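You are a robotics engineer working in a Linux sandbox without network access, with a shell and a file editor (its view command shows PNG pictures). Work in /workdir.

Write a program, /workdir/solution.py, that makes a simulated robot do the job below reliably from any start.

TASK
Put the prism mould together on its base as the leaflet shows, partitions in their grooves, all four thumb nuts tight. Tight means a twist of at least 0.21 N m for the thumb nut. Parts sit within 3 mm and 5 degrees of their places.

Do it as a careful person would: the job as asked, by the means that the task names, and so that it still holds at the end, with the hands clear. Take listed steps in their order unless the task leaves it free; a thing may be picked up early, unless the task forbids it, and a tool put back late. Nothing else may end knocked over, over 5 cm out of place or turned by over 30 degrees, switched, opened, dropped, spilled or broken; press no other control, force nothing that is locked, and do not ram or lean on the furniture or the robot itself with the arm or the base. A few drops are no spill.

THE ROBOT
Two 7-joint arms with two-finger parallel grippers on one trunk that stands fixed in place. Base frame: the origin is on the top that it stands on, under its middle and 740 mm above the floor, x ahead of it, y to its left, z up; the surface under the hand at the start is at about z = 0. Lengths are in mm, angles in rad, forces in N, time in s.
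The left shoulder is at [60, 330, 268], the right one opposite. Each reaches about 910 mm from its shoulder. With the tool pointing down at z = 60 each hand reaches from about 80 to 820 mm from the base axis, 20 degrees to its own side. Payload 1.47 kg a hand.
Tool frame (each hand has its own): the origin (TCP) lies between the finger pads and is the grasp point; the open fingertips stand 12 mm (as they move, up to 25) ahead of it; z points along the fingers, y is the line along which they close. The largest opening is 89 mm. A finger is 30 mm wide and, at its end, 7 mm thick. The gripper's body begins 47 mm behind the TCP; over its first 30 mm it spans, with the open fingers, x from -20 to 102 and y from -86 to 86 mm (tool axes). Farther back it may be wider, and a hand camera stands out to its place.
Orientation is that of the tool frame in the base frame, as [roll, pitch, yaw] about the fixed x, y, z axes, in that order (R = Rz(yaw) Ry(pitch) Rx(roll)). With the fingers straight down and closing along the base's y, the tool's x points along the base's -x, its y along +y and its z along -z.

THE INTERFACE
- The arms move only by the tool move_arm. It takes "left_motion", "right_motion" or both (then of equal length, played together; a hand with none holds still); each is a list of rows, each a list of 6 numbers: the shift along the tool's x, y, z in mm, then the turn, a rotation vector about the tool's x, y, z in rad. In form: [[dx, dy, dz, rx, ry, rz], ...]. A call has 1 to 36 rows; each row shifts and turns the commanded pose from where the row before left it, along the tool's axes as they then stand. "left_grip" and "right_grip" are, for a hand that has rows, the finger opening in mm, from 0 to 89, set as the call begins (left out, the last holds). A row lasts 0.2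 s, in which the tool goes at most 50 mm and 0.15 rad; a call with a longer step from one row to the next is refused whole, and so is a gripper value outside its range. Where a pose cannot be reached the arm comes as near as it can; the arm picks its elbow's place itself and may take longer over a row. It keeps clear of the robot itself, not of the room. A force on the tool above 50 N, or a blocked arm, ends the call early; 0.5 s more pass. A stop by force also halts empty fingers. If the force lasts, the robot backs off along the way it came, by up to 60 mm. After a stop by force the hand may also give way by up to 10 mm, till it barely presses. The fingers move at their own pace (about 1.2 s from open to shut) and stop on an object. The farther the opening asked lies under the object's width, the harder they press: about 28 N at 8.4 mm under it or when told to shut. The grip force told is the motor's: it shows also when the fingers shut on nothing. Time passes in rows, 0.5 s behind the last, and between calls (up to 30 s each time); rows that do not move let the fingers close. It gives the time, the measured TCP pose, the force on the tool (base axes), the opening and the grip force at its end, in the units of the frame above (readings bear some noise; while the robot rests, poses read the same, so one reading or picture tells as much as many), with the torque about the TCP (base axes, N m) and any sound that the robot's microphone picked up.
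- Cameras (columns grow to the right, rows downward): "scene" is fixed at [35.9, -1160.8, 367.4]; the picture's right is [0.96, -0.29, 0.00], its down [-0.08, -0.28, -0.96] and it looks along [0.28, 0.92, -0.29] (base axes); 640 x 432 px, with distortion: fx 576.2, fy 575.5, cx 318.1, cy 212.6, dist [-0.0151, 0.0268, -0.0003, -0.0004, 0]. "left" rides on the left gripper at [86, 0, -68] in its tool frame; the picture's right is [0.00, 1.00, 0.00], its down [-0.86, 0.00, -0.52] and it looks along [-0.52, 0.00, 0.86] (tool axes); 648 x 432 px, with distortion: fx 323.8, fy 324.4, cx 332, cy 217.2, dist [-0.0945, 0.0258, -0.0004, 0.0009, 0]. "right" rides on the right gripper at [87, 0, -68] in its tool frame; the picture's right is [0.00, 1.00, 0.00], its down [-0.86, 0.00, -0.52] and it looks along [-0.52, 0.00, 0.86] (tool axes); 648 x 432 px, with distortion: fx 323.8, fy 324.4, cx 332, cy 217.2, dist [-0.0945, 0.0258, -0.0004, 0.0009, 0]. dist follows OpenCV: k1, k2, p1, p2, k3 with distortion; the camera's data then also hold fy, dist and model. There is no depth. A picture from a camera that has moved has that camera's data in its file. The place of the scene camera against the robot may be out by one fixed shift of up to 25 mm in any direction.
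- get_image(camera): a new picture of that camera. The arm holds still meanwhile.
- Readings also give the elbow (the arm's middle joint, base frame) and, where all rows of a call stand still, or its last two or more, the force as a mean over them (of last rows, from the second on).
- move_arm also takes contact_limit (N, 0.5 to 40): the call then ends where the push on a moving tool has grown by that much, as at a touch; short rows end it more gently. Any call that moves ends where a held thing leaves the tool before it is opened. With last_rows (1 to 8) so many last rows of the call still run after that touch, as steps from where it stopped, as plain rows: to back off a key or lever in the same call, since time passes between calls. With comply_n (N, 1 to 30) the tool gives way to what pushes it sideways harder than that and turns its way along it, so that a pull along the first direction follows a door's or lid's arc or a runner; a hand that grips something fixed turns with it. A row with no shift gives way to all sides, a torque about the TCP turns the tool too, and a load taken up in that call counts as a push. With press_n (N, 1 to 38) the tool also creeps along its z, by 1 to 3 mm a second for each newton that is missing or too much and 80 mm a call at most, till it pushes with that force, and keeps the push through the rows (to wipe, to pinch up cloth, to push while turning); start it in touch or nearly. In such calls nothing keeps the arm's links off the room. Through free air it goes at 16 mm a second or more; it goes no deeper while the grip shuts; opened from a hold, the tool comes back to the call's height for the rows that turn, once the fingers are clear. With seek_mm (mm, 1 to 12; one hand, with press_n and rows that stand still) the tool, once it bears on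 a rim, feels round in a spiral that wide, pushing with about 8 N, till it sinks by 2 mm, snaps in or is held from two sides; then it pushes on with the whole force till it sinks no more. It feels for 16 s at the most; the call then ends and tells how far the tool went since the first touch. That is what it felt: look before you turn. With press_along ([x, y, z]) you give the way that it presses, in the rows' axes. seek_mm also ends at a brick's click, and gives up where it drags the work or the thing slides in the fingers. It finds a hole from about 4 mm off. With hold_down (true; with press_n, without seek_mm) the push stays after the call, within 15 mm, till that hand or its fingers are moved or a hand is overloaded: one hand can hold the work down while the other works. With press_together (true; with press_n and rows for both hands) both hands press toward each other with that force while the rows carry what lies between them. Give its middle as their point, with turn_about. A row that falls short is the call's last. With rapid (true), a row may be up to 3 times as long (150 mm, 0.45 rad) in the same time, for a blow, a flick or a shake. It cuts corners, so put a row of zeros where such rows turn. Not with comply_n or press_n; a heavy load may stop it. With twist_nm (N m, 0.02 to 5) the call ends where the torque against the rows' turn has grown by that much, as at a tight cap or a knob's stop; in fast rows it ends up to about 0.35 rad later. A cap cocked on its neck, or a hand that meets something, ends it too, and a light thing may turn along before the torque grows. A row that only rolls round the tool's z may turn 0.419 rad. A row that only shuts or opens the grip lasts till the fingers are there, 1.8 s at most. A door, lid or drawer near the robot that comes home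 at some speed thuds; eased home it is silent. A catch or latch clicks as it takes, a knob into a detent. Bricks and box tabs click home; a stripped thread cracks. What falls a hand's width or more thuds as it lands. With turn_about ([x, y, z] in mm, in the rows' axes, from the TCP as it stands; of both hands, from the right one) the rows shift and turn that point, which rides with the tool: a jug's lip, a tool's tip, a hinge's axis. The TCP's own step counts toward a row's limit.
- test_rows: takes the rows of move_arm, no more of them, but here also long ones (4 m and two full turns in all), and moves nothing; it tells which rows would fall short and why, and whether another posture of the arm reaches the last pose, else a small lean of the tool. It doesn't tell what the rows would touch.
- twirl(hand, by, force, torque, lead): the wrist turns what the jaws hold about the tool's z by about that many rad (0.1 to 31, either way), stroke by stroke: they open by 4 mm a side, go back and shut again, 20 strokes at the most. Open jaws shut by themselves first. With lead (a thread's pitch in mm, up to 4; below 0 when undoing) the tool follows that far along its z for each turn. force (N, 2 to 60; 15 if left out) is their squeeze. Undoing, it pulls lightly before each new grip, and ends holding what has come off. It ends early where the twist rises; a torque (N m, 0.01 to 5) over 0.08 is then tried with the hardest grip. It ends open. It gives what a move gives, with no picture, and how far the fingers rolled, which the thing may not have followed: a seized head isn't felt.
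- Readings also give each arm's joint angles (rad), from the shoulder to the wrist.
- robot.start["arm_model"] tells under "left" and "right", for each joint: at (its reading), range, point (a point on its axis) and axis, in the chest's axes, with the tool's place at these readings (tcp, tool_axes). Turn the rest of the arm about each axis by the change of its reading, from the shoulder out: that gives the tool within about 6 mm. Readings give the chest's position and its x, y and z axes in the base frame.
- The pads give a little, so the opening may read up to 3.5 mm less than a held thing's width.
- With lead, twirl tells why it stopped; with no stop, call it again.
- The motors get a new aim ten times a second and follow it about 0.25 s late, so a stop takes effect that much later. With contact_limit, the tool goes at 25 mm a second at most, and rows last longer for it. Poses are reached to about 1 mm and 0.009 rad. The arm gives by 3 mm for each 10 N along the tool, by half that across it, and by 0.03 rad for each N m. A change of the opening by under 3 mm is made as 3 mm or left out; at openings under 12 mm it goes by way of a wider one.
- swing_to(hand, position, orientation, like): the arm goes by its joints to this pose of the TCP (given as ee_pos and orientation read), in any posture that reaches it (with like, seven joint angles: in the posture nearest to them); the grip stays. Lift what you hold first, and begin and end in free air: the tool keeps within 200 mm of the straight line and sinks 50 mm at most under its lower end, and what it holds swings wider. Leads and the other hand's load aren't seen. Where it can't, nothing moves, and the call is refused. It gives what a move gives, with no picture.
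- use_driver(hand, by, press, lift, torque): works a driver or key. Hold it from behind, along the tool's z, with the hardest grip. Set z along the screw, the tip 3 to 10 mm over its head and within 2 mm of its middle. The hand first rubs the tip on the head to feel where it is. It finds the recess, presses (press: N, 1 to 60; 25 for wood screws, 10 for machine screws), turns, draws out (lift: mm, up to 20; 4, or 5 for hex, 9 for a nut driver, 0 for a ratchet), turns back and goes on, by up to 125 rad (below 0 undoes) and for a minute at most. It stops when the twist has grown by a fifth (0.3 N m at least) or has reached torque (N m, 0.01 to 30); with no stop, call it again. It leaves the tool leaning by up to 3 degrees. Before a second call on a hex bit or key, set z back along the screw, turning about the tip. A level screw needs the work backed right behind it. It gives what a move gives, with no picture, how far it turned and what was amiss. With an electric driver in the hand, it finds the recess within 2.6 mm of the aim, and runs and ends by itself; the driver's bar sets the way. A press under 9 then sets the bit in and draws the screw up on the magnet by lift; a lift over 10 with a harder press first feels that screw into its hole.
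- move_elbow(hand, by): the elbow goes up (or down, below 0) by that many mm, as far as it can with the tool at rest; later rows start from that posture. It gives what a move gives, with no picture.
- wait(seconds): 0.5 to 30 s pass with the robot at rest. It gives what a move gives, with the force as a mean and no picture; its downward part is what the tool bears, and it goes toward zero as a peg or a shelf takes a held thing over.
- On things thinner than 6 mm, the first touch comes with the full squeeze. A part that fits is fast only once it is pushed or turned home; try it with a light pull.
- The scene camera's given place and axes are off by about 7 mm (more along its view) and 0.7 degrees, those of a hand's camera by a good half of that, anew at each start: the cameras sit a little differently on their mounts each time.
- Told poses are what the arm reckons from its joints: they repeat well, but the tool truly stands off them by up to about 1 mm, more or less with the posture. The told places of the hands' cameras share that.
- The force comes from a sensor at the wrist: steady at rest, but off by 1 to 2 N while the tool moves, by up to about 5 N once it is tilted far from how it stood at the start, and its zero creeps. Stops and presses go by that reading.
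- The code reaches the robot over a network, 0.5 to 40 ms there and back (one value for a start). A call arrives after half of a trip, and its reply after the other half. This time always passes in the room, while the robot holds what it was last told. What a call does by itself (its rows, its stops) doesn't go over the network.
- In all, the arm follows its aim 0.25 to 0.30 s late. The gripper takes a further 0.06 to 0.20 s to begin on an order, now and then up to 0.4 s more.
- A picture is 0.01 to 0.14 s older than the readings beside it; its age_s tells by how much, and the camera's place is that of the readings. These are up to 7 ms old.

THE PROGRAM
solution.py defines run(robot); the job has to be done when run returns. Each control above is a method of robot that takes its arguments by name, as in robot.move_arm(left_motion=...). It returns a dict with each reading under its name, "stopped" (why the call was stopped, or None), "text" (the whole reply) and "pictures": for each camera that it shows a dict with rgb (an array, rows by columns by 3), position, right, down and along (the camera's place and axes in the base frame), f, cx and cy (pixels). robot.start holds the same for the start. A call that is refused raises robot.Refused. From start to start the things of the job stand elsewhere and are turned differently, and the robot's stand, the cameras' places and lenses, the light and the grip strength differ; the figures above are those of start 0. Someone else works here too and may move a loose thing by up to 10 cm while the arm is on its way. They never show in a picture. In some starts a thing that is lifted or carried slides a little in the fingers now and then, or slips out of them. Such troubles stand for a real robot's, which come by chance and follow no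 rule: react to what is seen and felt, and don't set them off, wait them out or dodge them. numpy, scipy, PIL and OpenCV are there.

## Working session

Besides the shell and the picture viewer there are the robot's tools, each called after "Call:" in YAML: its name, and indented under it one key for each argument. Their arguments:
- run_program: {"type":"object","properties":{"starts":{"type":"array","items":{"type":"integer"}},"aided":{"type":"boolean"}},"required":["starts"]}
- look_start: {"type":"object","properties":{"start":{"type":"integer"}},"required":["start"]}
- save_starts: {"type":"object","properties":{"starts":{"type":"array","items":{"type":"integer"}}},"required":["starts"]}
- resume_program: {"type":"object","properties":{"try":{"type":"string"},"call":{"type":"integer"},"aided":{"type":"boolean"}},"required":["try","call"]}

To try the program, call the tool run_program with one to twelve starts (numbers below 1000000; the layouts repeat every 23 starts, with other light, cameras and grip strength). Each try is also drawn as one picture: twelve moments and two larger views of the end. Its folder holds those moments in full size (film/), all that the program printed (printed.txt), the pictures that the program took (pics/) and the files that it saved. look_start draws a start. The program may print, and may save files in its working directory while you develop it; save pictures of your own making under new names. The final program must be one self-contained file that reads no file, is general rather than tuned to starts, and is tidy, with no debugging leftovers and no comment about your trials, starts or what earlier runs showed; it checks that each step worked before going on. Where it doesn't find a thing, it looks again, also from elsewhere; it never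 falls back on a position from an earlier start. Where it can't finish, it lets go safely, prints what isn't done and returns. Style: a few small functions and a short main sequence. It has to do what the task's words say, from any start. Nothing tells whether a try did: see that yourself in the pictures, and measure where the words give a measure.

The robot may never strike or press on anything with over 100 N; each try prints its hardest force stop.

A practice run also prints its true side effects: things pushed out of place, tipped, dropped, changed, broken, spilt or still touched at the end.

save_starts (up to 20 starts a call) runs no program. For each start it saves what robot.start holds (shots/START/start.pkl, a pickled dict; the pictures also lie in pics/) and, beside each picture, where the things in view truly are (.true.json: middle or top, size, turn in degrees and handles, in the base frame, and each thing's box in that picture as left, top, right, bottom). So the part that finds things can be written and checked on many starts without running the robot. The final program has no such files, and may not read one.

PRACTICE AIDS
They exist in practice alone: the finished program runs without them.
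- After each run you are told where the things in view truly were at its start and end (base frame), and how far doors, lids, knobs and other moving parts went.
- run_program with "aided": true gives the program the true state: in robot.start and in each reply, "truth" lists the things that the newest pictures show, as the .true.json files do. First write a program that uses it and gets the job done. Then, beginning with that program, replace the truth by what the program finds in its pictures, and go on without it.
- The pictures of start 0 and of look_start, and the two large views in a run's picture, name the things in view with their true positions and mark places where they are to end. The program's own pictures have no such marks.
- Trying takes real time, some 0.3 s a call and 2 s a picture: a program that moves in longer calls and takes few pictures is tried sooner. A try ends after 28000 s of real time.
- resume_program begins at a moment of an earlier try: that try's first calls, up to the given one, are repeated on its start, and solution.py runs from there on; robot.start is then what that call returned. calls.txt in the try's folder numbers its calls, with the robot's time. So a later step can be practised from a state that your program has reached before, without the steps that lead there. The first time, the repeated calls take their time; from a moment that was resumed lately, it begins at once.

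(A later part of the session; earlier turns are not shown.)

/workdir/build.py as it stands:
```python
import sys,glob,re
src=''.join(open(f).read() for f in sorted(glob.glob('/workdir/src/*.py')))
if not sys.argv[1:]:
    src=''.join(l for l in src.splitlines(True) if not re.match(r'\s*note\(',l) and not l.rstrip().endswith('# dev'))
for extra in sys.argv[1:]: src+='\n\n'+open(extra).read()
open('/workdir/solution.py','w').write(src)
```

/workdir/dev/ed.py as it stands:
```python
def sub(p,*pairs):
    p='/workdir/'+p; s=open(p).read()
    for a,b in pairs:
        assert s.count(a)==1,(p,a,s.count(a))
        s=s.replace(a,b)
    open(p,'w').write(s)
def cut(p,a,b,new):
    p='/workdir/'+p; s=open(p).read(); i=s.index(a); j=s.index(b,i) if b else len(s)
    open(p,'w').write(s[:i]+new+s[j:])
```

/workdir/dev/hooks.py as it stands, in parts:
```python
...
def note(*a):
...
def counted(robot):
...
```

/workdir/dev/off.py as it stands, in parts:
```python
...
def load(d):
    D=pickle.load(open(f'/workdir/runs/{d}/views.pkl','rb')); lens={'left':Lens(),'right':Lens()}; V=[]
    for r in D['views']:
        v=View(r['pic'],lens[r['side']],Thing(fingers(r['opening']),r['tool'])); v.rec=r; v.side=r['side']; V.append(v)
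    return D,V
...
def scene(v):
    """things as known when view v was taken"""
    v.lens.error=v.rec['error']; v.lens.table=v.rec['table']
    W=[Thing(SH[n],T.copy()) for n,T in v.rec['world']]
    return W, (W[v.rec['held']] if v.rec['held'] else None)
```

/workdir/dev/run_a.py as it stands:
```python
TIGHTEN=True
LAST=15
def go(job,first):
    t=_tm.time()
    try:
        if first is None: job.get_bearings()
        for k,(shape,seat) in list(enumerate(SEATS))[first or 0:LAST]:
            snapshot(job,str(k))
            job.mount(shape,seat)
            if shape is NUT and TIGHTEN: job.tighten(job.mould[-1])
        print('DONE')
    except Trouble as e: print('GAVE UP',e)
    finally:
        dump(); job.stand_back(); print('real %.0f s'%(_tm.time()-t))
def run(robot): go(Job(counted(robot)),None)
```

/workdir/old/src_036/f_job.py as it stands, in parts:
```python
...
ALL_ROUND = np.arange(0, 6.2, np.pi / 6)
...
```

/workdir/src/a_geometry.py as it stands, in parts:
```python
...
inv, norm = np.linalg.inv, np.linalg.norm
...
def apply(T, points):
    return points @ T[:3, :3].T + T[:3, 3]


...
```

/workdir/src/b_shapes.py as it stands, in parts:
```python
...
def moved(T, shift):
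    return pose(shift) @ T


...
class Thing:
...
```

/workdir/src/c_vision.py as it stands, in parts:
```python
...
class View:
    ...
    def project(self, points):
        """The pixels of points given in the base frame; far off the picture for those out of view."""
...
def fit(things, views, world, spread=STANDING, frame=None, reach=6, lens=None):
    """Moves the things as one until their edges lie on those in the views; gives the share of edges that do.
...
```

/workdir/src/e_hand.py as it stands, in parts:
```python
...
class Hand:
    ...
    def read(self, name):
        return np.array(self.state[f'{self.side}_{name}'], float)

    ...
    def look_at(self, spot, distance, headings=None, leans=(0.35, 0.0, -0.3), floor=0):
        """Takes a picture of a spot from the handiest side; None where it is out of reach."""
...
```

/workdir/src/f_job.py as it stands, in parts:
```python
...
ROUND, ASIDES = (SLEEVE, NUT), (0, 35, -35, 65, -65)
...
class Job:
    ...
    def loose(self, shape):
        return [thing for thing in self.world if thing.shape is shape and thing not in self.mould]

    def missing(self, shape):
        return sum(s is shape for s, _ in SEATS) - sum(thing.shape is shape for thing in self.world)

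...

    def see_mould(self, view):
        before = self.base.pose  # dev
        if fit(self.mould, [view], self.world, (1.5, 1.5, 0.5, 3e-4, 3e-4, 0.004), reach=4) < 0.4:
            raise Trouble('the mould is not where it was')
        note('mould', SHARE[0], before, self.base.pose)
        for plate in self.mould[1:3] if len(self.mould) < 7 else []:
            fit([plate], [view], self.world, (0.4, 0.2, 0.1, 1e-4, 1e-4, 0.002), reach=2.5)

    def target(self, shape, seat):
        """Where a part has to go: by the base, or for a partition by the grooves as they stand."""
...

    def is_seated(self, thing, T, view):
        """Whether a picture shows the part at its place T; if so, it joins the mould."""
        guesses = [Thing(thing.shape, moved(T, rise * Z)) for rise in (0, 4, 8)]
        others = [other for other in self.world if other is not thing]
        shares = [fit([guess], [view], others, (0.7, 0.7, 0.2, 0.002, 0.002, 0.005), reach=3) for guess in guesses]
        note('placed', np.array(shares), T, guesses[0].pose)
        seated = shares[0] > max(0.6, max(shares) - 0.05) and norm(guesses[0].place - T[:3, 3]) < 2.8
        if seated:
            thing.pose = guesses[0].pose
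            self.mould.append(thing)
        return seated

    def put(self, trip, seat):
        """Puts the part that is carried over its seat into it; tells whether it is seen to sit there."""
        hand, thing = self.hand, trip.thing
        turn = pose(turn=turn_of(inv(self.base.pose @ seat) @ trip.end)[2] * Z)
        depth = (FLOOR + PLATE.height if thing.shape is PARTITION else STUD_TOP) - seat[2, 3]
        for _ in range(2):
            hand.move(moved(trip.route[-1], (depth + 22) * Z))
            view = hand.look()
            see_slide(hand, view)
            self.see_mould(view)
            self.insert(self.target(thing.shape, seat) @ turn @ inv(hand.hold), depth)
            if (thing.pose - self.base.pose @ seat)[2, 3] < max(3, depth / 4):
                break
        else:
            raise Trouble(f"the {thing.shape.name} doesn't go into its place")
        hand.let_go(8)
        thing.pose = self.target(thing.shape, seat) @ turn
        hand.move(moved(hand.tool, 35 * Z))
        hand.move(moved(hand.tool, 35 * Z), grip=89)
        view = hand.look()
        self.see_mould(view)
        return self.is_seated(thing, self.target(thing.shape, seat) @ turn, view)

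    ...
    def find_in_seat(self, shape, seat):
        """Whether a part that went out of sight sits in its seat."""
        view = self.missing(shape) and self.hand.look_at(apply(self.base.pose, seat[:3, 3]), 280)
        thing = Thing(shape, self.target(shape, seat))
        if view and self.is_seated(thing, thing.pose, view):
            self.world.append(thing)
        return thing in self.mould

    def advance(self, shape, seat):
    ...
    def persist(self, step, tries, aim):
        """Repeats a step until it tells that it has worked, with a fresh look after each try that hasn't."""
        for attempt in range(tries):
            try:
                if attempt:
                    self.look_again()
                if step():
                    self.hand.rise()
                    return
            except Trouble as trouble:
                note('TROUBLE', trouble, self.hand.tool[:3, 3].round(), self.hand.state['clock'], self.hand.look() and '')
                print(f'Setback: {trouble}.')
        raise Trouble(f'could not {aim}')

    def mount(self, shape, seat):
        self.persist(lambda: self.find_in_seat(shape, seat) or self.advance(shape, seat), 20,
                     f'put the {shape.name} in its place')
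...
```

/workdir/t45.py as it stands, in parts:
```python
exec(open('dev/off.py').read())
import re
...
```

```bash
cd /workdir && python3 - <<'E'
exec(open('dev/ed.py').read())
sub('src/f_job.py',
('''    def is_seated(self, thing, T, view):
        """Whether a picture shows the part at its place T; if so, it joins the mould."""
        guesses = [Thing(thing.shape, moved(T, rise * Z)) for rise in (0, 4, 8)]
        others = [other for other in self.world if other is not thing]
        shares = [fit([guess], [view], others, (0.7, 0.7, 0.2, 0.002, 0.002, 0.005), reach=3) for guess in guesses]
''','''    def is_seated(self, thing, T, views):
        """Whether pictures show the part at its place T, and not stuck higher up; if so, it joins the mould."""
        rises, least = ([0], 0.5) if thing.shape in ROUND else ([0, 4, 8], 0.6)
        guesses = [Thing(thing.shape, moved(T, rise * Z)) for rise in rises]
        others = [other for other in self.world if other is not thing]
        shares = [fit([guess], views, others, (0.7, 0.7, 0.2, 0.002, 0.002, 0.005), reach=3) for guess in guesses]
'''),
('seated = shares[0] > max(0.6, max(shares) - 0.05)','seated = shares[0] > max(least, max(shares) - 0.05)'),
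('@ turn, view)','@ turn, [view])'),
('''        """Whether a part that went out of sight sits in its seat."""
        view = self.missing(shape) and self.hand.look_at(apply(self.base.pose, seat[:3, 3]), 280)
        thing = Thing(shape, self.target(shape, seat))
        if view and self.is_seated(thing, thing.pose, view):
            self.world.append(thing)
        return thing in self.mould
''','''        """Whether a part that was left at its seat, or went out of sight, sits there; looks from three sides."""
        T = self.target(shape, seat)
        there = [thing for thing in self.loose(shape) if thing.upright and norm(thing.place - T[:3, 3]) < 8]
        if not there and not self.missing(shape):
            return False
        views = [self.hand.look_at(T[:3, 3], 280, headings, (-0.3, -0.1)) for headings in np.split(ALL_ROUND, 3)]
        views, thing = [view for view in views if view], there[0] if there else Thing(shape, T)
        self.see_mould(views)
        if self.is_seated(thing, self.target(shape, seat), views) and not there:
            self.world.append(thing)
        return thing in self.mould
'''),
('''    def see_mould(self, view):
''','''    def see_mould(self, views):
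'''),
('if fit(self.mould, [view], self.world,','if fit(self.mould, views, self.world,'),
('fit([plate], [view], self.world,','fit([plate], views, self.world,'),
('''        for attempt in range(tries):
            try:
''','''        setbacks = []
        for attempt in range(tries):
            try:
'''),
('''                print(f'Setback: {trouble}.')
''','''                print(f'Setback: {trouble}.')
                setbacks.append(str(trouble))
                if setbacks.count(str(trouble)) > 7:
                    break
'''))
s=open('src/f_job.py').read().replace('self.see_mould(view)','self.see_mould([view])'); open('src/f_job.py','w').write(s)
exec(open('dev/off.py').read())
D,V=load('046_start404'); v=V[123]; scene(v)
g=np.mgrid[600:1700:4,-300:700:4,8:9].reshape(3,-1).T.astype(float); d=norm(v.project(g)-(293,251),axis=1); print(g[d.argmin()],d.min())
E
grep -n "see_mould" src/*.py; grep -v "swing\|unwound" runs/046_start487/log.txt | grep -n "placed\|snapshot" | cut -c1-120 | head -20;  grep -v "swing\|unwound" runs/046_start403/log.txt | grep -n "placed\|snapshot" | cut -c1-120 | sed -n 14,22p
```

```text
[1164.  220.    8.] 0.5258227321774485
src/f_job.py:405:    def see_mould(self, views):
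src/f_job.py:465:            self.see_mould([view])
src/f_job.py:476:        self.see_mould([view])
src/f_job.py:571:        self.see_mould(views)
src/f_job.py:635:        self.see_mould([view])
6:#### snapshot 0 call 36 clock 43.8
24:[v27 c112] placed [0.94 0.77 0.73] D[-0.07 -0.21  0.14] r[ 0.  -0.4  0.7]
25:#### snapshot 1 call 113 clock 199.6
35:[v31 c139] placed [0.95 0.74 0.65] D[0.47 0.38 0.2 ] r[-0.1  0.7 -0.3]
36:#### snapshot 2 call 140 clock 241.3
46:[v35 c169] placed [0.99 0.92 0.87] D[-0.28 -0.46 -0.01] r[ 0.2  0.1 -0.6]
47:#### snapshot 3 call 170 clock 281.9
57:[v39 c197] placed [0.9  0.95 0.86] D[-0.23  0.36 -0.02] r[-0.1  0.   2.6]
58:#### snapshot 4 call 198 clock 320.3
68:[v43 c225] placed [0.87 0.94 0.89] D[ 0.64 -0.23 -0.01] r[0.1 0.3 1.8]
81:[v53 c278] placed [0.98 0.96 0.92] D[ 0.03 -0.03  0.02] r[0.  0.  1.4]
82:#### snapshot 5 call 279 clock 417.8
92:[v57 c307] placed [0.97 0.98 0.94] D[-0.46  0.31  0.01] r[-0.1  0.1 -1.9]
93:#### snapshot 6 call 308 clock 456.2
103:[v61 c334] placed [0.98 0.63 0.5 ] D[-0.35 -0.5   0.63] r[-1.1 -0.4  0.1]
104:#### snapshot 7 call 335 clock 495.9
114:[v65 c363] placed [0.91 0.63 0.44] D[-0.04  0.42 -0.01] r[-0. -0.  0.]
115:#### snapshot 8 call 364 clock 539.8
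125:[v69 c394] placed [0.7  0.63 0.5 ] D[-0.24 -0.65 -0.01] r[-0.  -0.1 -0. ]
126:#### snapshot 9 call 395 clock 585.2
83:[v38 c232] placed [1.   0.69 0.53] D[0.31 0.29 0.46] r[ 0.7  1.4 -4.1]
84:#### snapshot 7 call 233 clock 356.7
94:[v42 c263] placed [0.7  0.79 0.55] D[ 0.32 -0.11  0.  ] r[0.  0.1 0. ]
107:[v52 c313] placed [0.96 0.84 0.51] D[0.35 0.17 0.02] r[-0.1  0.  -0. ]
108:#### snapshot 8 call 314 clock 465.5
118:[v56 c339] placed [0.84 0.76 0.58] D[ 0.52 -0.05  0.01] r[-0.  -0.1  0. ]
119:#### snapshot 9 call 340 clock 500.7
129:[v60 c366] placed [0.7  0.65 0.5 ] D[-0.3   0.02 -0.02] r[ 0.1 -0.1  0. ]
130:#### snapshot 10 call 367 clock 538.7
```

```bash
cd /workdir && cat > dev/run_t.py <<'E'
_is=Job.is_seated; _mount=Job.mount; _missing=Job.missing; RNG=[None]
def is2(self,thing,T,views):
    ok=_is(self,thing,T,views)
    if len(views)==1 and ok and RNG[0].random()<0.17:
        self.mould.pop(); note('FORCED recheck'); return False
    if len(views)!=1: note('RECHECK',thing.shape.name,len(views),ok)
    return ok
def mount2(self,shape,seat):
    if RNG[0].random()<0.2:
        note('EMPTY check'); Job.missing=lambda s,x:1
        try: self.find_in_seat(shape,seat)
        except Trouble as t: note('EMPTY TROUBLE',t)
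        Job.missing=_missing
    _mount(self,shape,seat)
Job.is_seated=is2; Job.mount=mount2
def run(robot):
    RNG[0]=np.random.default_rng(int(robot.start['pictures']['scene']['rgb'].sum()))
    go(Job(counted(robot)),None)
E
python3 build.py dev/hooks.py dev/run_a.py dev/run_t.py && python3 -c "import solution" && rm -f runs/039_*/views.pkl
```

```text
(no output)
```

Call:
run_program:
  starts: [231,472,434,447,484,498,467,416,476,450,496,455]

```text
start 231: the program ran to its end; ended at 1594 s after 1067 calls; force stops 0; side effects: none; picture: runs/047_start231/film.png
truly, at the start (base frame, mm): grooved end plate middle [117.0, -117.0, 20.0], turned -96.0 degrees; grooved end plate middle [206.0, -109.0, 20.0], turned 65.0 degrees; mould partition middle [360.0, -14.0, 20.0], turned -94.0 degrees; mould partition middle [372.0, -85.0, 20.0], turned -100.0 degrees; mould partition middle [381.0, -141.0, 20.0], turned -89.0 degrees; mould partition middle [376.0, -184.0, 20.0], turned -92.0 degrees; filling hopper middle [324.0, -665.0, 13.0], turned -95.0 degrees; spacer sleeve middle [481.0, -607.0, 13.0], turned -87.0 degrees; spacer sleeve middle [506.0, -682.0, 13.0], turned -95.0 degrees; spacer sleeve middle [481.0, -749.0, 13.0], turned -90.0 degrees; spacer sleeve middle [539.0, -596.0, 13.0], turned -65.0 degrees; thumb nut middle [137.0, -503.0, 8.0], turned -127.0 degrees; thumb nut middle [79.0, -515.0, 8.0], turned -121.0 degrees; thumb nut middle [175.0, -665.0, 8.0], turned -111.0 degrees; thumb nut middle [70.0, -625.0, 8.0], turned -118.0 degrees; tie bolt middle [480.0, 293.0, 98.0], turned -90.0 degrees
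truly, at the end (base frame, mm): grooved end plate middle [396.0, -370.0, 35.0], turned 90.0 degrees; grooved end plate middle [224.0, -370.0, 35.0], turned -90.0 degrees; mould partition middle [309.0, -295.0, 35.0], turned -90.0 degrees; mould partition middle [310.0, -345.0, 35.0], turned -90.0 degrees; mould partition middle [309.0, -445.0, 35.0], turned -90.0 degrees; mould partition middle [309.0, -395.0, 35.0], turned -90.0 degrees; filling hopper middle [310.0, -371.0, 68.0], turned -90.0 degrees; spacer sleeve middle [224.0, -274.0, 74.0], turned -36.0 degrees; spacer sleeve middle [224.0, -466.0, 74.0], turned -94.0 degrees; spacer sleeve middle [395.0, -466.0, 74.0], turned -48.0 degrees; thumb nut middle [224.0, -274.0, 95.0], turned -47.0 degrees; thumb nut middle [224.0, -466.0, 95.0], turned -84.0 degrees; thumb nut middle [396.0, -466.0, 95.0], turned -62.0 degrees; tie bolt middle [360.0, 293.0, 98.0], turned -90.0 degrees; tie bolt middle [420.0, 293.0, 98.0], turned -90.0 degrees
Setback: the right hand was stopped on its way (out of reach).
DONE
real 3494 s

start 472: the program ran to its end; ended at 1693 s after 1145 calls; force stops 0; side effects: none; picture: runs/047_start472/film.png
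truly, at the start (base frame, mm): grooved end plate middle [190.0, -74.0, 20.0], turned 86.0 degrees; mould partition middle [470.0, -16.0, 20.0], turned -71.0 degrees; mould partition middle [413.0, -90.0, 20.0], turned -82.0 degrees; mould partition middle [357.0, -136.0, 20.0], turned -87.0 degrees; mould partition middle [334.0, -192.0, 20.0], turned -83.0 degrees; filling hopper middle [322.0, -642.0, 13.0], turned -91.0 degrees; spacer sleeve middle [479.0, -613.0, 13.0], turned -81.0 degrees; spacer sleeve middle [558.0, -620.0, 13.0], turned -107.0 degrees; spacer sleeve middle [503.0, -686.0, 13.0], turned -81.0 degrees; spacer sleeve middle [457.0, -655.0, 13.0], turned -103.0 degrees; thumb nut middle [167.0, -556.0, 8.0], turned -76.0 degrees; thumb nut middle [76.0, -567.0, 8.0], turned -113.0 degrees; thumb nut middle [178.0, -653.0, 8.0], turned -102.0 degrees; thumb nut middle [107.0, -690.0, 8.0], turned -64.0 degrees; tie bolt middle [420.0, 293.0, 98.0], turned -90.0 degrees; tie bolt middle [360.0, 293.0, 98.0], turned -90.0 degrees
truly, at the end (base frame, mm): grooved end plate middle [396.0, -370.0, 35.0], turned 90.0 degrees; grooved end plate middle [224.0, -370.0, 35.0], turned -90.0 degrees; mould partition middle [309.0, -295.0, 35.0], turned -90.0 degrees; mould partition middle [311.0, -345.0, 35.0], turned -90.0 degrees; mould partition middle [310.0, -395.0, 35.0], turned -90.0 degrees; mould partition middle [310.0, -445.0, 35.0], turned -90.0 degrees; filling hopper middle [309.0, -370.0, 68.0], turned -90.0 degrees; spacer sleeve middle [224.0, -275.0, 74.0], turned -22.0 degrees; spacer sleeve middle [396.0, -275.0, 74.0], turned -142.0 degrees; spacer sleeve middle [396.0, -467.0, 74.0], turned -51.0 degrees; spacer sleeve middle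 [225.0, -466.0, 74.0], turned -72.0 degrees; thumb nut middle [224.0, -274.0, 95.0], turned 7.0 degrees; thumb nut middle [396.0, -466.0, 95.0], turned -58.0 degrees; thumb nut middle [224.0, -466.0, 95.0], turned -76.0 degrees; thumb nut middle [396.0, -274.0, 95.0], turned 21.0 degrees; tie bolt middle [360.0, 293.0, 98.0], turned -90.0 degrees
DONE
real 3645 s

start 434: the program ran to its end; ended at 1712 s after 1180 calls; force stops 0; side effects: none; picture: runs/047_start434/film.png
truly, at the start (base frame, mm): grooved end plate middle [156.0, -107.0, 20.0], turned -79.0 degrees; grooved end plate middle [241.0, -88.0, 20.0], turned 96.0 degrees; mould partition middle [394.0, 11.0, 20.0], turned -128.0 degrees; mould partition middle [407.0, -82.0, 20.0], turned -100.0 degrees; mould partition middle [379.0, -219.0, 20.0], turned -90.0 degrees; mould partition middle [364.0, -159.0, 20.0], turned -73.0 degrees; filling hopper middle [321.0, -648.0, 13.0], turned -95.0 degrees; spacer sleeve middle [472.0, -614.0, 13.0], turned -80.0 degrees; spacer sleeve middle [530.0, -641.0, 13.0], turned -100.0 degrees; spacer sleeve middle [492.0, -721.0, 13.0], turned -65.0 degrees; spacer sleeve middle [476.0, -657.0, 13.0], turned -82.0 degrees; thumb nut middle [86.0, -451.0, 8.0], turned -84.0 degrees; thumb nut middle [138.0, -540.0, 8.0], turned -111.0 degrees; thumb nut middle [71.0, -636.0, 8.0], turned -56.0 degrees; thumb nut middle [177.0, -629.0, 8.0], turned -66.0 degrees; tie bolt middle [480.0, 293.0, 98.0], turned -90.0 degrees
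truly, at the end (base frame, mm): grooved end plate middle [223.0, -370.0, 35.0], turned -90.0 degrees; mould partition middle [309.0, -346.0, 35.0], turned -90.0 degrees; mould partition middle [310.0, -396.0, 35.0], turned -90.0 degrees; mould partition middle [309.0, -296.0, 35.0], turned 90.0 degrees; mould partition middle [309.0, -446.0, 35.0], turned -90.0 degrees; filling hopper middle [310.0, -371.0, 68.0], turned -90.0 degrees; spacer sleeve middle [225.0, -467.0, 74.0], turned -81.0 degrees; thumb nut middle [224.0, -274.0, 95.0], turned -26.0 degrees; thumb nut middle [396.0, -466.0, 95.0], turned 1.0 degrees; thumb nut middle [224.0, -466.0, 95.0], turned -47.0 degrees; tie bolt middle [360.0, 293.0, 98.0], turned -90.0 degrees; tie bolt middle [420.0, 293.0, 98.0], turned -90.0 degrees
Setback: the end plate slipped out of the fingers.
Setback: the fingers missed the sleeve.
DONE
real 3430 s

start 447: the program ran to its end; ended at 1744 s after 1193 calls; force stops 0; side effects: none; picture: runs/047_start447/film.png
truly, at the start (base frame, mm): grooved end plate middle [90.0, -177.0, 20.0], turned -59.0 degrees; grooved end plate middle [241.0, -65.0, 20.0], turned 81.0 degrees; mould partition middle [387.0, -43.0, 20.0], turned -95.0 degrees; mould partition middle [368.0, -93.0, 20.0], turned -97.0 degrees; mould partition middle [367.0, -142.0, 20.0], turned -93.0 degrees; mould partition middle [361.0, -212.0, 20.0], turned -96.0 degrees; filling hopper middle [330.0, -681.0, 13.0], turned -92.0 degrees; spacer sleeve middle [400.0, -531.0, 13.0], turned -94.0 degrees; spacer sleeve middle [471.0, -653.0, 13.0], turned -76.0 degrees; spacer sleeve middle [515.0, -670.0, 13.0], turned -99.0 degrees; spacer sleeve middle [553.0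, -605.0, 13.0], turned -100.0 degrees; thumb nut middle [142.0, -556.0, 8.0], turned -125.0 degrees; thumb nut middle [194.0, -527.0, 8.0], turned -94.0 degrees; thumb nut middle [67.0, -592.0, 8.0], turned -79.0 degrees; thumb nut middle [79.0, -672.0, 8.0], turned -74.0 degrees; tie bolt middle [420.0, 293.0, 98.0], turned -90.0 degrees
truly, at the end (base frame, mm): grooved end plate middle [396.0, -370.0, 35.0], turned 90.0 degrees; grooved end plate middle [224.0, -370.0, 35.0], turned -90.0 degrees; mould partition middle [311.0, -345.0, 35.0], turned -90.0 degrees; mould partition middle [310.0, -395.0, 35.0], turned -90.0 degrees; mould partition middle [311.0, -445.0, 35.0], turned -90.0 degrees; mould partition middle [309.0, -295.0, 35.0], turned 90.0 degrees; filling hopper middle [310.0, -371.0, 68.0], turned 90.0 degrees; spacer sleeve middle [223.0, -274.0, 74.0], turned -36.0 degrees; spacer sleeve middle [224.0, -466.0, 74.0], turned -68.0 degrees; thumb nut middle [224.0, -466.0, 95.0], turned -101.0 degrees; thumb nut middle [224.0, -274.0, 95.0], turned -41.0 degrees; tie bolt middle [360.0, 293.0, 98.0], turned -90.0 degrees; tie bolt middle [420.0, 293.0, 98.0], turned -90.0 degrees
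Setback: the sleeve is not where it was.
Setback: the sleeve doesn't go into its place.
DONE
real 3653 s

start 484: the program ran to its end; ended at 1449 s after 997 calls; force stops 0; side effects: none; picture: runs/047_start484/film.png
truly, at the start (base frame, mm): mould partition middle [360.0, -14.0, 20.0], turned -94.0 degrees; mould partition middle [372.0, -85.0, 20.0], turned -100.0 degrees; mould partition middle [381.0, -141.0, 20.0], turned -89.0 degrees; mould partition middle [376.0, -184.0, 20.0], turned -92.0 degrees; filling hopper middle [324.0, -665.0, 13.0], turned -95.0 degrees; spacer sleeve middle [481.0, -607.0, 13.0], turned -87.0 degrees; spacer sleeve middle [506.0, -682.0, 13.0], turned -95.0 degrees; spacer sleeve middle [481.0, -749.0, 13.0], turned -90.0 degrees; spacer sleeve middle [539.0, -596.0, 13.0], turned -65.0 degrees; thumb nut middle [137.0, -503.0, 8.0], turned -127.0 degrees; thumb nut middle [79.0, -515.0, 8.0], turned -121.0 degrees; thumb nut middle [175.0, -665.0, 8.0], turned -111.0 degrees; thumb nut middle [70.0, -625.0, 8.0], turned -118.0 degrees; leaflet middle [579.0, -350.0, 133.0], turned -90.0 degrees; tie bolt middle [480.0, 293.0, 98.0], turned -90.0 degrees; tie bolt middle [420.0, 293.0, 98.0], turned -90.0 degrees
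truly, at the end (base frame, mm): grooved end plate middle [396.0, -370.0, 35.0], turned 90.0 degrees; grooved end plate middle [224.0, -370.0, 35.0], turned -90.0 degrees; mould partition middle [311.0, -295.0, 35.0], turned -90.0 degrees; mould partition middle [310.0, -345.0, 35.0], turned -90.0 degrees; mould partition middle [310.0, -395.0, 35.0], turned -90.0 degrees; mould partition middle [311.0, -445.0, 35.0], turned -90.0 degrees; filling hopper middle [310.0, -370.0, 68.0], turned -90.0 degrees; spacer sleeve middle [224.0, -273.0, 74.0], turned -57.0 degrees; spacer sleeve middle [223.0, -466.0, 74.0], turned -96.0 degrees; spacer sleeve middle [395.0, -466.0, 74.0], turned -60.0 degrees; spacer sleeve middle [396.0, -273.0, 74.0], turned 84.0 degrees; thumb nut middle [224.0, -274.0, 95.0], turned -45.0 degrees; thumb nut middle [396.0, -274.0, 95.0], turned -39.0 degrees; thumb nut middle [224.0, -466.0, 95.0], turned -87.0 degrees; thumb nut middle [396.0, -466.0, 95.0], turned -59.0 degrees; tie bolt middle [360.0, 293.0, 98.0], turned -90.0 degrees
DONE
real 3195 s

start 498: the program ran to its end; ended at 1674 s after 1144 calls; force stops 0; side effects: none; picture: runs/047_start498/film.png
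truly, at the start (base frame, mm): grooved end plate middle [158.0, -188.0, 20.0], turned -84.0 degrees; grooved end plate middle [228.0, -63.0, 20.0], turned 76.0 degrees; mould partition middle [412.0, -23.0, 20.0], turned -86.0 degrees; mould partition middle [408.0, -79.0, 20.0], turned -92.0 degrees; mould partition middle [384.0, -147.0, 20.0], turned -86.0 degrees; mould partition middle [310.0, -201.0, 20.0], turned -98.0 degrees; filling hopper middle [332.0, -626.0, 13.0], turned -94.0 degrees; spacer sleeve middle [471.0, -590.0, 13.0], turned -96.0 degrees; spacer sleeve middle [510.0, -659.0, 13.0], turned -80.0 degrees; spacer sleeve middle [561.0, -638.0, 13.0], turned -87.0 degrees; spacer sleeve middle [515.0, -597.0, 13.0], turned -62.0 degrees; thumb nut middle [168.0, -474.0, 8.0], turned -102.0 degrees; thumb nut middle [90.0, -545.0, 8.0], turned -74.0 degrees; thumb nut middle [159.0, -630.0, 8.0], turned -77.0 degrees; thumb nut middle [117.0, -715.0, 8.0], turned -99.0 degrees; tie bolt middle [360.0, 293.0, 98.0], turned -90.0 degrees
truly, at the end (base frame, mm): grooved end plate middle [223.0, -370.0, 35.0], turned -90.0 degrees; grooved end plate middle [396.0, -370.0, 35.0], turned 90.0 degrees; mould partition middle [309.0, -295.0, 35.0], turned -90.0 degrees; mould partition middle [310.0, -345.0, 35.0], turned -90.0 degrees; mould partition middle [309.0, -395.0, 35.0], turned -90.0 degrees; mould partition middle [309.0, -445.0, 35.0], turned -90.0 degrees; filling hopper middle [310.0, -371.0, 68.0], turned -90.0 degrees; spacer sleeve middle [223.0, -275.0, 74.0], turned -7.0 degrees; spacer sleeve middle [224.0, -467.0, 74.0], turned -81.0 degrees; spacer sleeve middle [396.0, -274.0, 74.0], turned -117.0 degrees; spacer sleeve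 middle [396.0, -467.0, 74.0], turned -35.0 degrees; thumb nut middle [396.0, -274.0, 95.0], turned -47.0 degrees; thumb nut middle [224.0, -274.0, 95.0], turned 40.0 degrees; thumb nut middle [224.0, -466.0, 95.0], turned -53.0 degrees; thumb nut middle [396.0, -466.0, 95.0], turned -50.0 degrees; tie bolt middle [360.0, 293.0, 98.0], turned -90.0 degrees
Setback: the hopper slipped out of the fingers.
Setback: the thumb nut slipped out of the fingers.
DONE
real 3661 s

start 467: the program ran to its end; ended at 1436 s after 984 calls; force stops 0; side effects: none; picture: runs/047_start467/film.png
truly, at the start (base frame, mm): grooved end plate middle [135.0, -114.0, 20.0], turned -62.0 degrees; grooved end plate middle [248.0, -130.0, 20.0], turned 84.0 degrees; mould partition middle [435.0, -6.0, 20.0], turned -85.0 degrees; mould partition middle [422.0, -78.0, 20.0], turned -96.0 degrees; mould partition middle [369.0, -147.0, 20.0], turned -87.0 degrees; mould partition middle [374.0, -200.0, 20.0], turned -89.0 degrees; filling hopper middle [324.0, -678.0, 13.0], turned -91.0 degrees; spacer sleeve middle [392.0, -540.0, 13.0], turned -117.0 degrees; spacer sleeve middle [537.0, -640.0, 13.0], turned -75.0 degrees; spacer sleeve middle [509.0, -718.0, 13.0], turned -102.0 degrees; spacer sleeve middle [484.0, -623.0, 13.0], turned -122.0 degrees; thumb nut middle [100.0, -511.0, 8.0], turned -113.0 degrees; thumb nut middle [164.0, -546.0, 8.0], turned -85.0 degrees; thumb nut middle [109.0, -586.0, 8.0], turned -88.0 degrees; thumb nut middle [124.0, -734.0, 8.0], turned -54.0 degrees; tie bolt middle [360.0, 293.0, 98.0], turned -90.0 degrees
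truly, at the end (base frame, mm): grooved end plate middle [224.0, -370.0, 35.0], turned -90.0 degrees; grooved end plate middle [396.0, -370.0, 35.0], turned 90.0 degrees; mould partition middle [309.0, -295.0, 35.0], turned -90.0 degrees; mould partition middle [309.0, -345.0, 35.0], turned -90.0 degrees; mould partition middle [309.0, -445.0, 35.0], turned -90.0 degrees; mould partition middle [310.0, -396.0, 35.0], turned -90.0 degrees; filling hopper middle [310.0, -370.0, 68.0], turned -90.0 degrees; spacer sleeve middle [224.0, -274.0, 74.0], turned -57.0 degrees; spacer sleeve middle [396.0, -466.0, 74.0], turned -43.0 degrees; spacer sleeve middle [396.0, -274.0, 74.0], turned -44.0 degrees; spacer sleeve middle [224.0, -466.0, 74.0], turned -61.0 degrees; thumb nut middle [224.0, -466.0, 95.0], turned -90.0 degrees; thumb nut middle [224.0, -274.0, 95.0], turned 7.0 degrees; thumb nut middle [396.0, -466.0, 95.0], turned -33.0 degrees; thumb nut middle [396.0, -274.0, 95.0], turned 30.0 degrees; tie bolt middle [360.0, 293.0, 98.0], turned -90.0 degrees
DONE
real 3227 s

start 416: the program ran to its end; ended at 1736 s after 1158 calls; force stops 0; side effects: none; picture: runs/047_start416/film.png
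truly, at the start (base frame, mm): grooved end plate middle [176.0, -68.0, 20.0], turned -88.0 degrees; mould partition middle [399.0, 56.0, 20.0], turned -99.0 degrees; mould partition middle [392.0, -26.0, 20.0], turned -86.0 degrees; mould partition middle [349.0, -102.0, 20.0], turned -87.0 degrees; mould partition middle [369.0, -159.0, 20.0], turned -97.0 degrees; filling hopper middle [334.0, -591.0, 13.0], turned -85.0 degrees; spacer sleeve middle [483.0, -507.0, 13.0], turned -97.0 degrees; spacer sleeve middle [521.0, -519.0, 13.0], turned -96.0 degrees; spacer sleeve middle [504.0, -676.0, 13.0], turned -117.0 degrees; spacer sleeve middle [531.0, -588.0, 13.0], turned -71.0 degrees; thumb nut middle [165.0, -450.0, 8.0], turned -104.0 degrees; thumb nut middle [120.0, -548.0, 8.0], turned -107.0 degrees; thumb nut middle [184.0, -628.0, 8.0], turned -90.0 degrees; thumb nut middle [151.0, -709.0, 8.0], turned -95.0 degrees; leaflet middle [568.0, -267.0, 133.0], turned -91.0 degrees; mould base middle [310.0, -320.0, 51.0], turned -90.0 degrees
truly, at the end (base frame, mm): grooved end plate middle [224.0, -320.0, 35.0], turned -90.0 degrees; grooved end plate middle [397.0, -320.0, 35.0], turned 90.0 degrees; mould partition middle [310.0, -245.0, 35.0], turned -90.0 degrees; mould partition middle [310.0, -345.0, 35.0], turned -90.0 degrees; mould partition middle [310.0, -395.0, 35.0], turned -90.0 degrees; mould partition middle [311.0, -295.0, 35.0], turned 90.0 degrees; filling hopper middle [310.0, -321.0, 68.0], turned -90.0 degrees; spacer sleeve middle [224.0, -225.0, 74.0], turned -38.0 degrees; spacer sleeve middle [396.0, -417.0, 74.0], turned -67.0 degrees; spacer sleeve middle [396.0, -225.0, 74.0], turned -9.0 degrees; spacer sleeve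 middle [224.0, -416.0, 74.0], turned -68.0 degrees; thumb nut middle [396.0, -416.0, 95.0], turned -107.0 degrees; thumb nut middle [224.0, -224.0, 95.0], turned -23.0 degrees; thumb nut middle [224.0, -416.0, 95.0], turned -69.0 degrees; thumb nut middle [396.0, -224.0, 95.0], turned -15.0 degrees; tie bolt middle [360.0, 343.0, 98.0], turned -90.0 degrees
Setback: the sleeve slipped out of the fingers.
DONE
real 3638 s

start 476: the program ran to its end; ended at 2182 s after 1466 calls; force stops 0; side effects: none; picture: runs/047_start476/film.png
truly, at the start (base frame, mm): grooved end plate middle [218.0, -87.0, 20.0], turned 108.0 degrees; mould partition middle [388.0, 4.0, 20.0], turned -84.0 degrees; mould partition middle [376.0, -79.0, 20.0], turned -102.0 degrees; mould partition middle [374.0, -143.0, 20.0], turned -88.0 degrees; mould partition middle [330.0, -218.0, 20.0], turned -93.0 degrees; filling hopper middle [332.0, -680.0, 13.0], turned -86.0 degrees; spacer sleeve middle [382.0, -540.0, 13.0], turned -102.0 degrees; spacer sleeve middle [507.0, -666.0, 13.0], turned -125.0 degrees; spacer sleeve middle [482.0, -738.0, 13.0], turned -77.0 degrees; spacer sleeve middle [468.0, -658.0, 13.0], turned -104.0 degrees; thumb nut middle [155.0, -452.0, 8.0], turned -118.0 degrees; thumb nut middle [84.0, -550.0, 8.0], turned -116.0 degrees; thumb nut middle [176.0, -595.0, 8.0], turned -102.0 degrees; thumb nut middle [71.0, -657.0, 8.0], turned -56.0 degrees; tie bolt middle [480.0, 293.0, 98.0], turned -90.0 degrees; tie bolt middle [420.0, 293.0, 98.0], turned -90.0 degrees
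truly, at the end (base frame, mm): grooved end plate middle [396.0, -370.0, 35.0], turned 90.0 degrees; grooved end plate middle [224.0, -369.0, 35.0], turned -90.0 degrees; mould partition middle [310.0, -345.0, 35.0], turned -90.0 degrees; mould partition middle [309.0, -395.0, 35.0], turned -90.0 degrees; mould partition middle [310.0, -445.0, 35.0], turned -90.0 degrees; mould partition middle [311.0, -295.0, 35.0], turned -90.0 degrees; filling hopper middle [311.0, -370.0, 68.0], turned -90.0 degrees; spacer sleeve middle [224.0, -274.0, 74.0], turned -43.0 degrees; spacer sleeve middle [396.0, -466.0, 74.0], turned -94.0 degrees; spacer sleeve middle [396.0, -275.0, 74.0], turned -15.0 degrees; spacer sleeve middle [224.0, -466.0, 74.0], turned -40.0 degrees; thumb nut middle [396.0, -466.0, 95.0], turned -91.0 degrees; thumb nut middle [224.0, -466.0, 95.0], turned -92.0 degrees; thumb nut middle [224.0, -274.0, 95.0], turned -20.0 degrees; thumb nut middle [396.0, -274.0, 95.0], turned -18.0 degrees; tie bolt middle [360.0, 293.0, 98.0], turned -90.0 degrees
Setback: the partition slipped out of the fingers.
Setback: the partition slipped out of the fingers.
Setback: the partition slipped out of the fingers.
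Setback: the thumb nut slipped out of the fingers.
Setback: the thumb nut slipped out of the fingers.
Setback: the thumb nut slipped out of the fingers.
Setback: the thumb nut is the other way up.
DONE
real 4368 s

start 450: the program ran to its end; ended at 1637 s after 1034 calls; force stops 0; side effects: none; picture: runs/047_start450/film.png
truly, at the start (base frame, mm): grooved end plate middle [725.0, 323.0, 20.0], turned 160.0 degrees; grooved end plate middle [774.0, 214.0, 20.0], turned -17.0 degrees; mould partition middle [868.0, -5.0, 20.0], turned 162.0 degrees; mould partition middle [810.0, 49.0, 20.0], turned -178.0 degrees; mould partition middle [681.0, 49.0, 20.0], turned -179.0 degrees; mould partition middle [713.0, 19.0, 20.0], turned -178.0 degrees; filling hopper middle [255.0, 61.0, 13.0], turned 179.0 degrees; spacer sleeve middle [291.0, -69.0, 13.0], turned -178.0 degrees; spacer sleeve middle [254.0, -130.0, 13.0], turned 175.0 degrees; spacer sleeve middle [249.0, -172.0, 13.0], turned -149.0 degrees; spacer sleeve middle [248.0, -77.0, 13.0], turned 180.0 degrees; thumb nut middle [486.0, 242.0, 8.0], turned -174.0 degrees; thumb nut middle [400.0, 323.0, 8.0], turned 163.0 degrees; thumb nut middle [308.0, 196.0, 8.0], turned -154.0 degrees; thumb nut middle [188.0, 285.0, 8.0], turned 150.0 degrees; leaflet middle [553.0, -170.0, 133.0], turned -177.0 degrees
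truly, at the end (base frame, mm): grooved end plate middle [530.0, 176.0, 35.0], turned 180.0 degrees; grooved end plate middle [531.0, 4.0, 35.0], turned 0.0 degrees; mould partition middle [606.0, 91.0, 35.0], turned 180.0 degrees; mould partition middle [556.0, 90.0, 35.0], turned -180.0 degrees; mould partition middle [456.0, 90.0, 35.0], turned -180.0 degrees; mould partition middle [506.0, 89.0, 35.0], turned 180.0 degrees; filling hopper middle [530.0, 89.0, 68.0], turned -180.0 degrees; spacer sleeve middle [626.0, 176.0, 74.0], turned -147.0 degrees; spacer sleeve middle [435.0, 4.0, 74.0], turned 144.0 degrees; spacer sleeve middle [625.0, 3.0, 74.0], turned -90.0 degrees; spacer sleeve middle [435.0, 176.0, 74.0], turned -121.0 degrees; thumb nut middle [626.0, 176.0, 95.0], turned -180.0 degrees; thumb nut middle [434.0, 176.0, 95.0], turned 128.0 degrees; thumb nut middle [434.0, 4.0, 95.0], turned -158.0 degrees; thumb nut middle [626.0, 4.0, 95.0], turned 51.0 degrees; long basalt piece middle [244.0, -600.0, 26.0], turned 0.0 degrees
DONE
real 3510 s

start 496: the program ran to its end; ended at 1846 s after 1188 calls; force stops 0; side effects: none; picture: runs/047_start496/film.png
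truly, at the start (base frame, mm): grooved end plate middle [725.0, 323.0, 20.0], turned 160.0 degrees; grooved end plate middle [774.0, 214.0, 20.0], turned -17.0 degrees; mould partition middle [868.0, -5.0, 20.0], turned 162.0 degrees; mould partition middle [810.0, 49.0, 20.0], turned -178.0 degrees; mould partition middle [681.0, 49.0, 20.0], turned -179.0 degrees; mould partition middle [713.0, 19.0, 20.0], turned -178.0 degrees; filling hopper middle [255.0, 61.0, 13.0], turned 179.0 degrees; spacer sleeve middle [291.0, -69.0, 13.0], turned -178.0 degrees; spacer sleeve middle [254.0, -130.0, 13.0], turned 175.0 degrees; spacer sleeve middle [249.0, -172.0, 13.0], turned -149.0 degrees; spacer sleeve middle [248.0, -77.0, 13.0], turned 180.0 degrees; thumb nut middle [486.0, 242.0, 8.0], turned -174.0 degrees; thumb nut middle [400.0, 323.0, 8.0], turned 163.0 degrees; thumb nut middle [308.0, 196.0, 8.0], turned -154.0 degrees; thumb nut middle [188.0, 285.0, 8.0], turned 150.0 degrees; leaflet middle [553.0, -170.0, 133.0], turned -177.0 degrees
truly, at the end (base frame, mm): grooved end plate middle [530.0, 175.0, 35.0], turned 180.0 degrees; grooved end plate middle [530.0, 4.0, 35.0], turned 0.0 degrees; mould partition middle [455.0, 90.0, 35.0], turned -180.0 degrees; mould partition middle [505.0, 90.0, 35.0], turned -180.0 degrees; mould partition middle [606.0, 89.0, 35.0], turned -180.0 degrees; mould partition middle [555.0, 89.0, 35.0], turned -180.0 degrees; filling hopper middle [529.0, 90.0, 68.0], turned -180.0 degrees; spacer sleeve middle [433.0, 3.0, 74.0], turned -147.0 degrees; spacer sleeve middle [625.0, 176.0, 74.0], turned 101.0 degrees; spacer sleeve middle [433.0, 176.0, 74.0], turned -95.0 degrees; spacer sleeve middle [626.0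, 4.0, 74.0], turned -145.0 degrees; thumb nut middle [434.0, 4.0, 95.0], turned 149.0 degrees; thumb nut middle [626.0, 4.0, 95.0], turned 130.0 degrees; thumb nut middle [626.0, 176.0, 95.0], turned -156.0 degrees; thumb nut middle [434.0, 176.0, 95.0], turned 174.0 degrees; long basalt piece middle [244.0, -600.0, 26.0], turned 0.0 degrees
Setback: the fingers missed the sleeve.
DONE
real 3613 s

start 455: the program ran to its end; ended at 1513 s after 1026 calls; force stops 0; side effects: none; picture: runs/047_start455/film.png
truly, at the start (base frame, mm): grooved end plate middle [83.0, -135.0, 20.0], turned -104.0 degrees; grooved end plate middle [160.0, -112.0, 20.0], turned 92.0 degrees; mould partition middle [327.0, 1.0, 20.0], turned -74.0 degrees; mould partition middle [375.0, -60.0, 20.0], turned -94.0 degrees; mould partition middle [367.0, -142.0, 20.0], turned -89.0 degrees; mould partition middle [272.0, -182.0, 20.0], turned -88.0 degrees; filling hopper middle [319.0, -633.0, 13.0], turned -92.0 degrees; spacer sleeve middle [445.0, -618.0, 13.0], turned -87.0 degrees; spacer sleeve middle [517.0, -649.0, 13.0], turned -75.0 degrees; spacer sleeve middle [491.0, -729.0, 13.0], turned -63.0 degrees; spacer sleeve middle [467.0, -685.0, 13.0], turned -93.0 degrees; thumb nut middle [116.0, -548.0, 8.0], turned -91.0 degrees; thumb nut middle [175.0, -568.0, 8.0], turned -85.0 degrees; thumb nut middle [106.0, -605.0, 8.0], turned -109.0 degrees; thumb nut middle [220.0, -776.0, 8.0], turned -86.0 degrees; leaflet middle [565.0, -363.0, 133.0], turned -91.0 degrees
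truly, at the end (base frame, mm): grooved end plate middle [396.0, -370.0, 35.0], turned 90.0 degrees; grooved end plate middle [224.0, -370.0, 35.0], turned -90.0 degrees; mould partition middle [310.0, -295.0, 35.0], turned -90.0 degrees; mould partition middle [310.0, -345.0, 35.0], turned -90.0 degrees; mould partition middle [309.0, -395.0, 35.0], turned -90.0 degrees; mould partition middle [309.0, -445.0, 35.0], turned -90.0 degrees; filling hopper middle [309.0, -370.0, 68.0], turned -90.0 degrees; spacer sleeve middle [224.0, -274.0, 74.0], turned -28.0 degrees; spacer sleeve middle [396.0, -465.0, 74.0], turned -40.0 degrees; spacer sleeve middle [395.0, -274.0, 74.0], turned -12.0 degrees; spacer sleeve middle [223.0, -467.0, 74.0], turned -35.0 degrees; thumb nut middle [224.0, -466.0, 95.0], turned -64.0 degrees; thumb nut middle [224.0, -274.0, 95.0], turned -19.0 degrees; thumb nut middle [396.0, -466.0, 95.0], turned -49.0 degrees; thumb nut middle [396.0, -274.0, 95.0], turned -5.0 degrees; mould base middle [310.0, -370.0, 51.0], turned -90.0 degrees
DONE
real 3340 s
```

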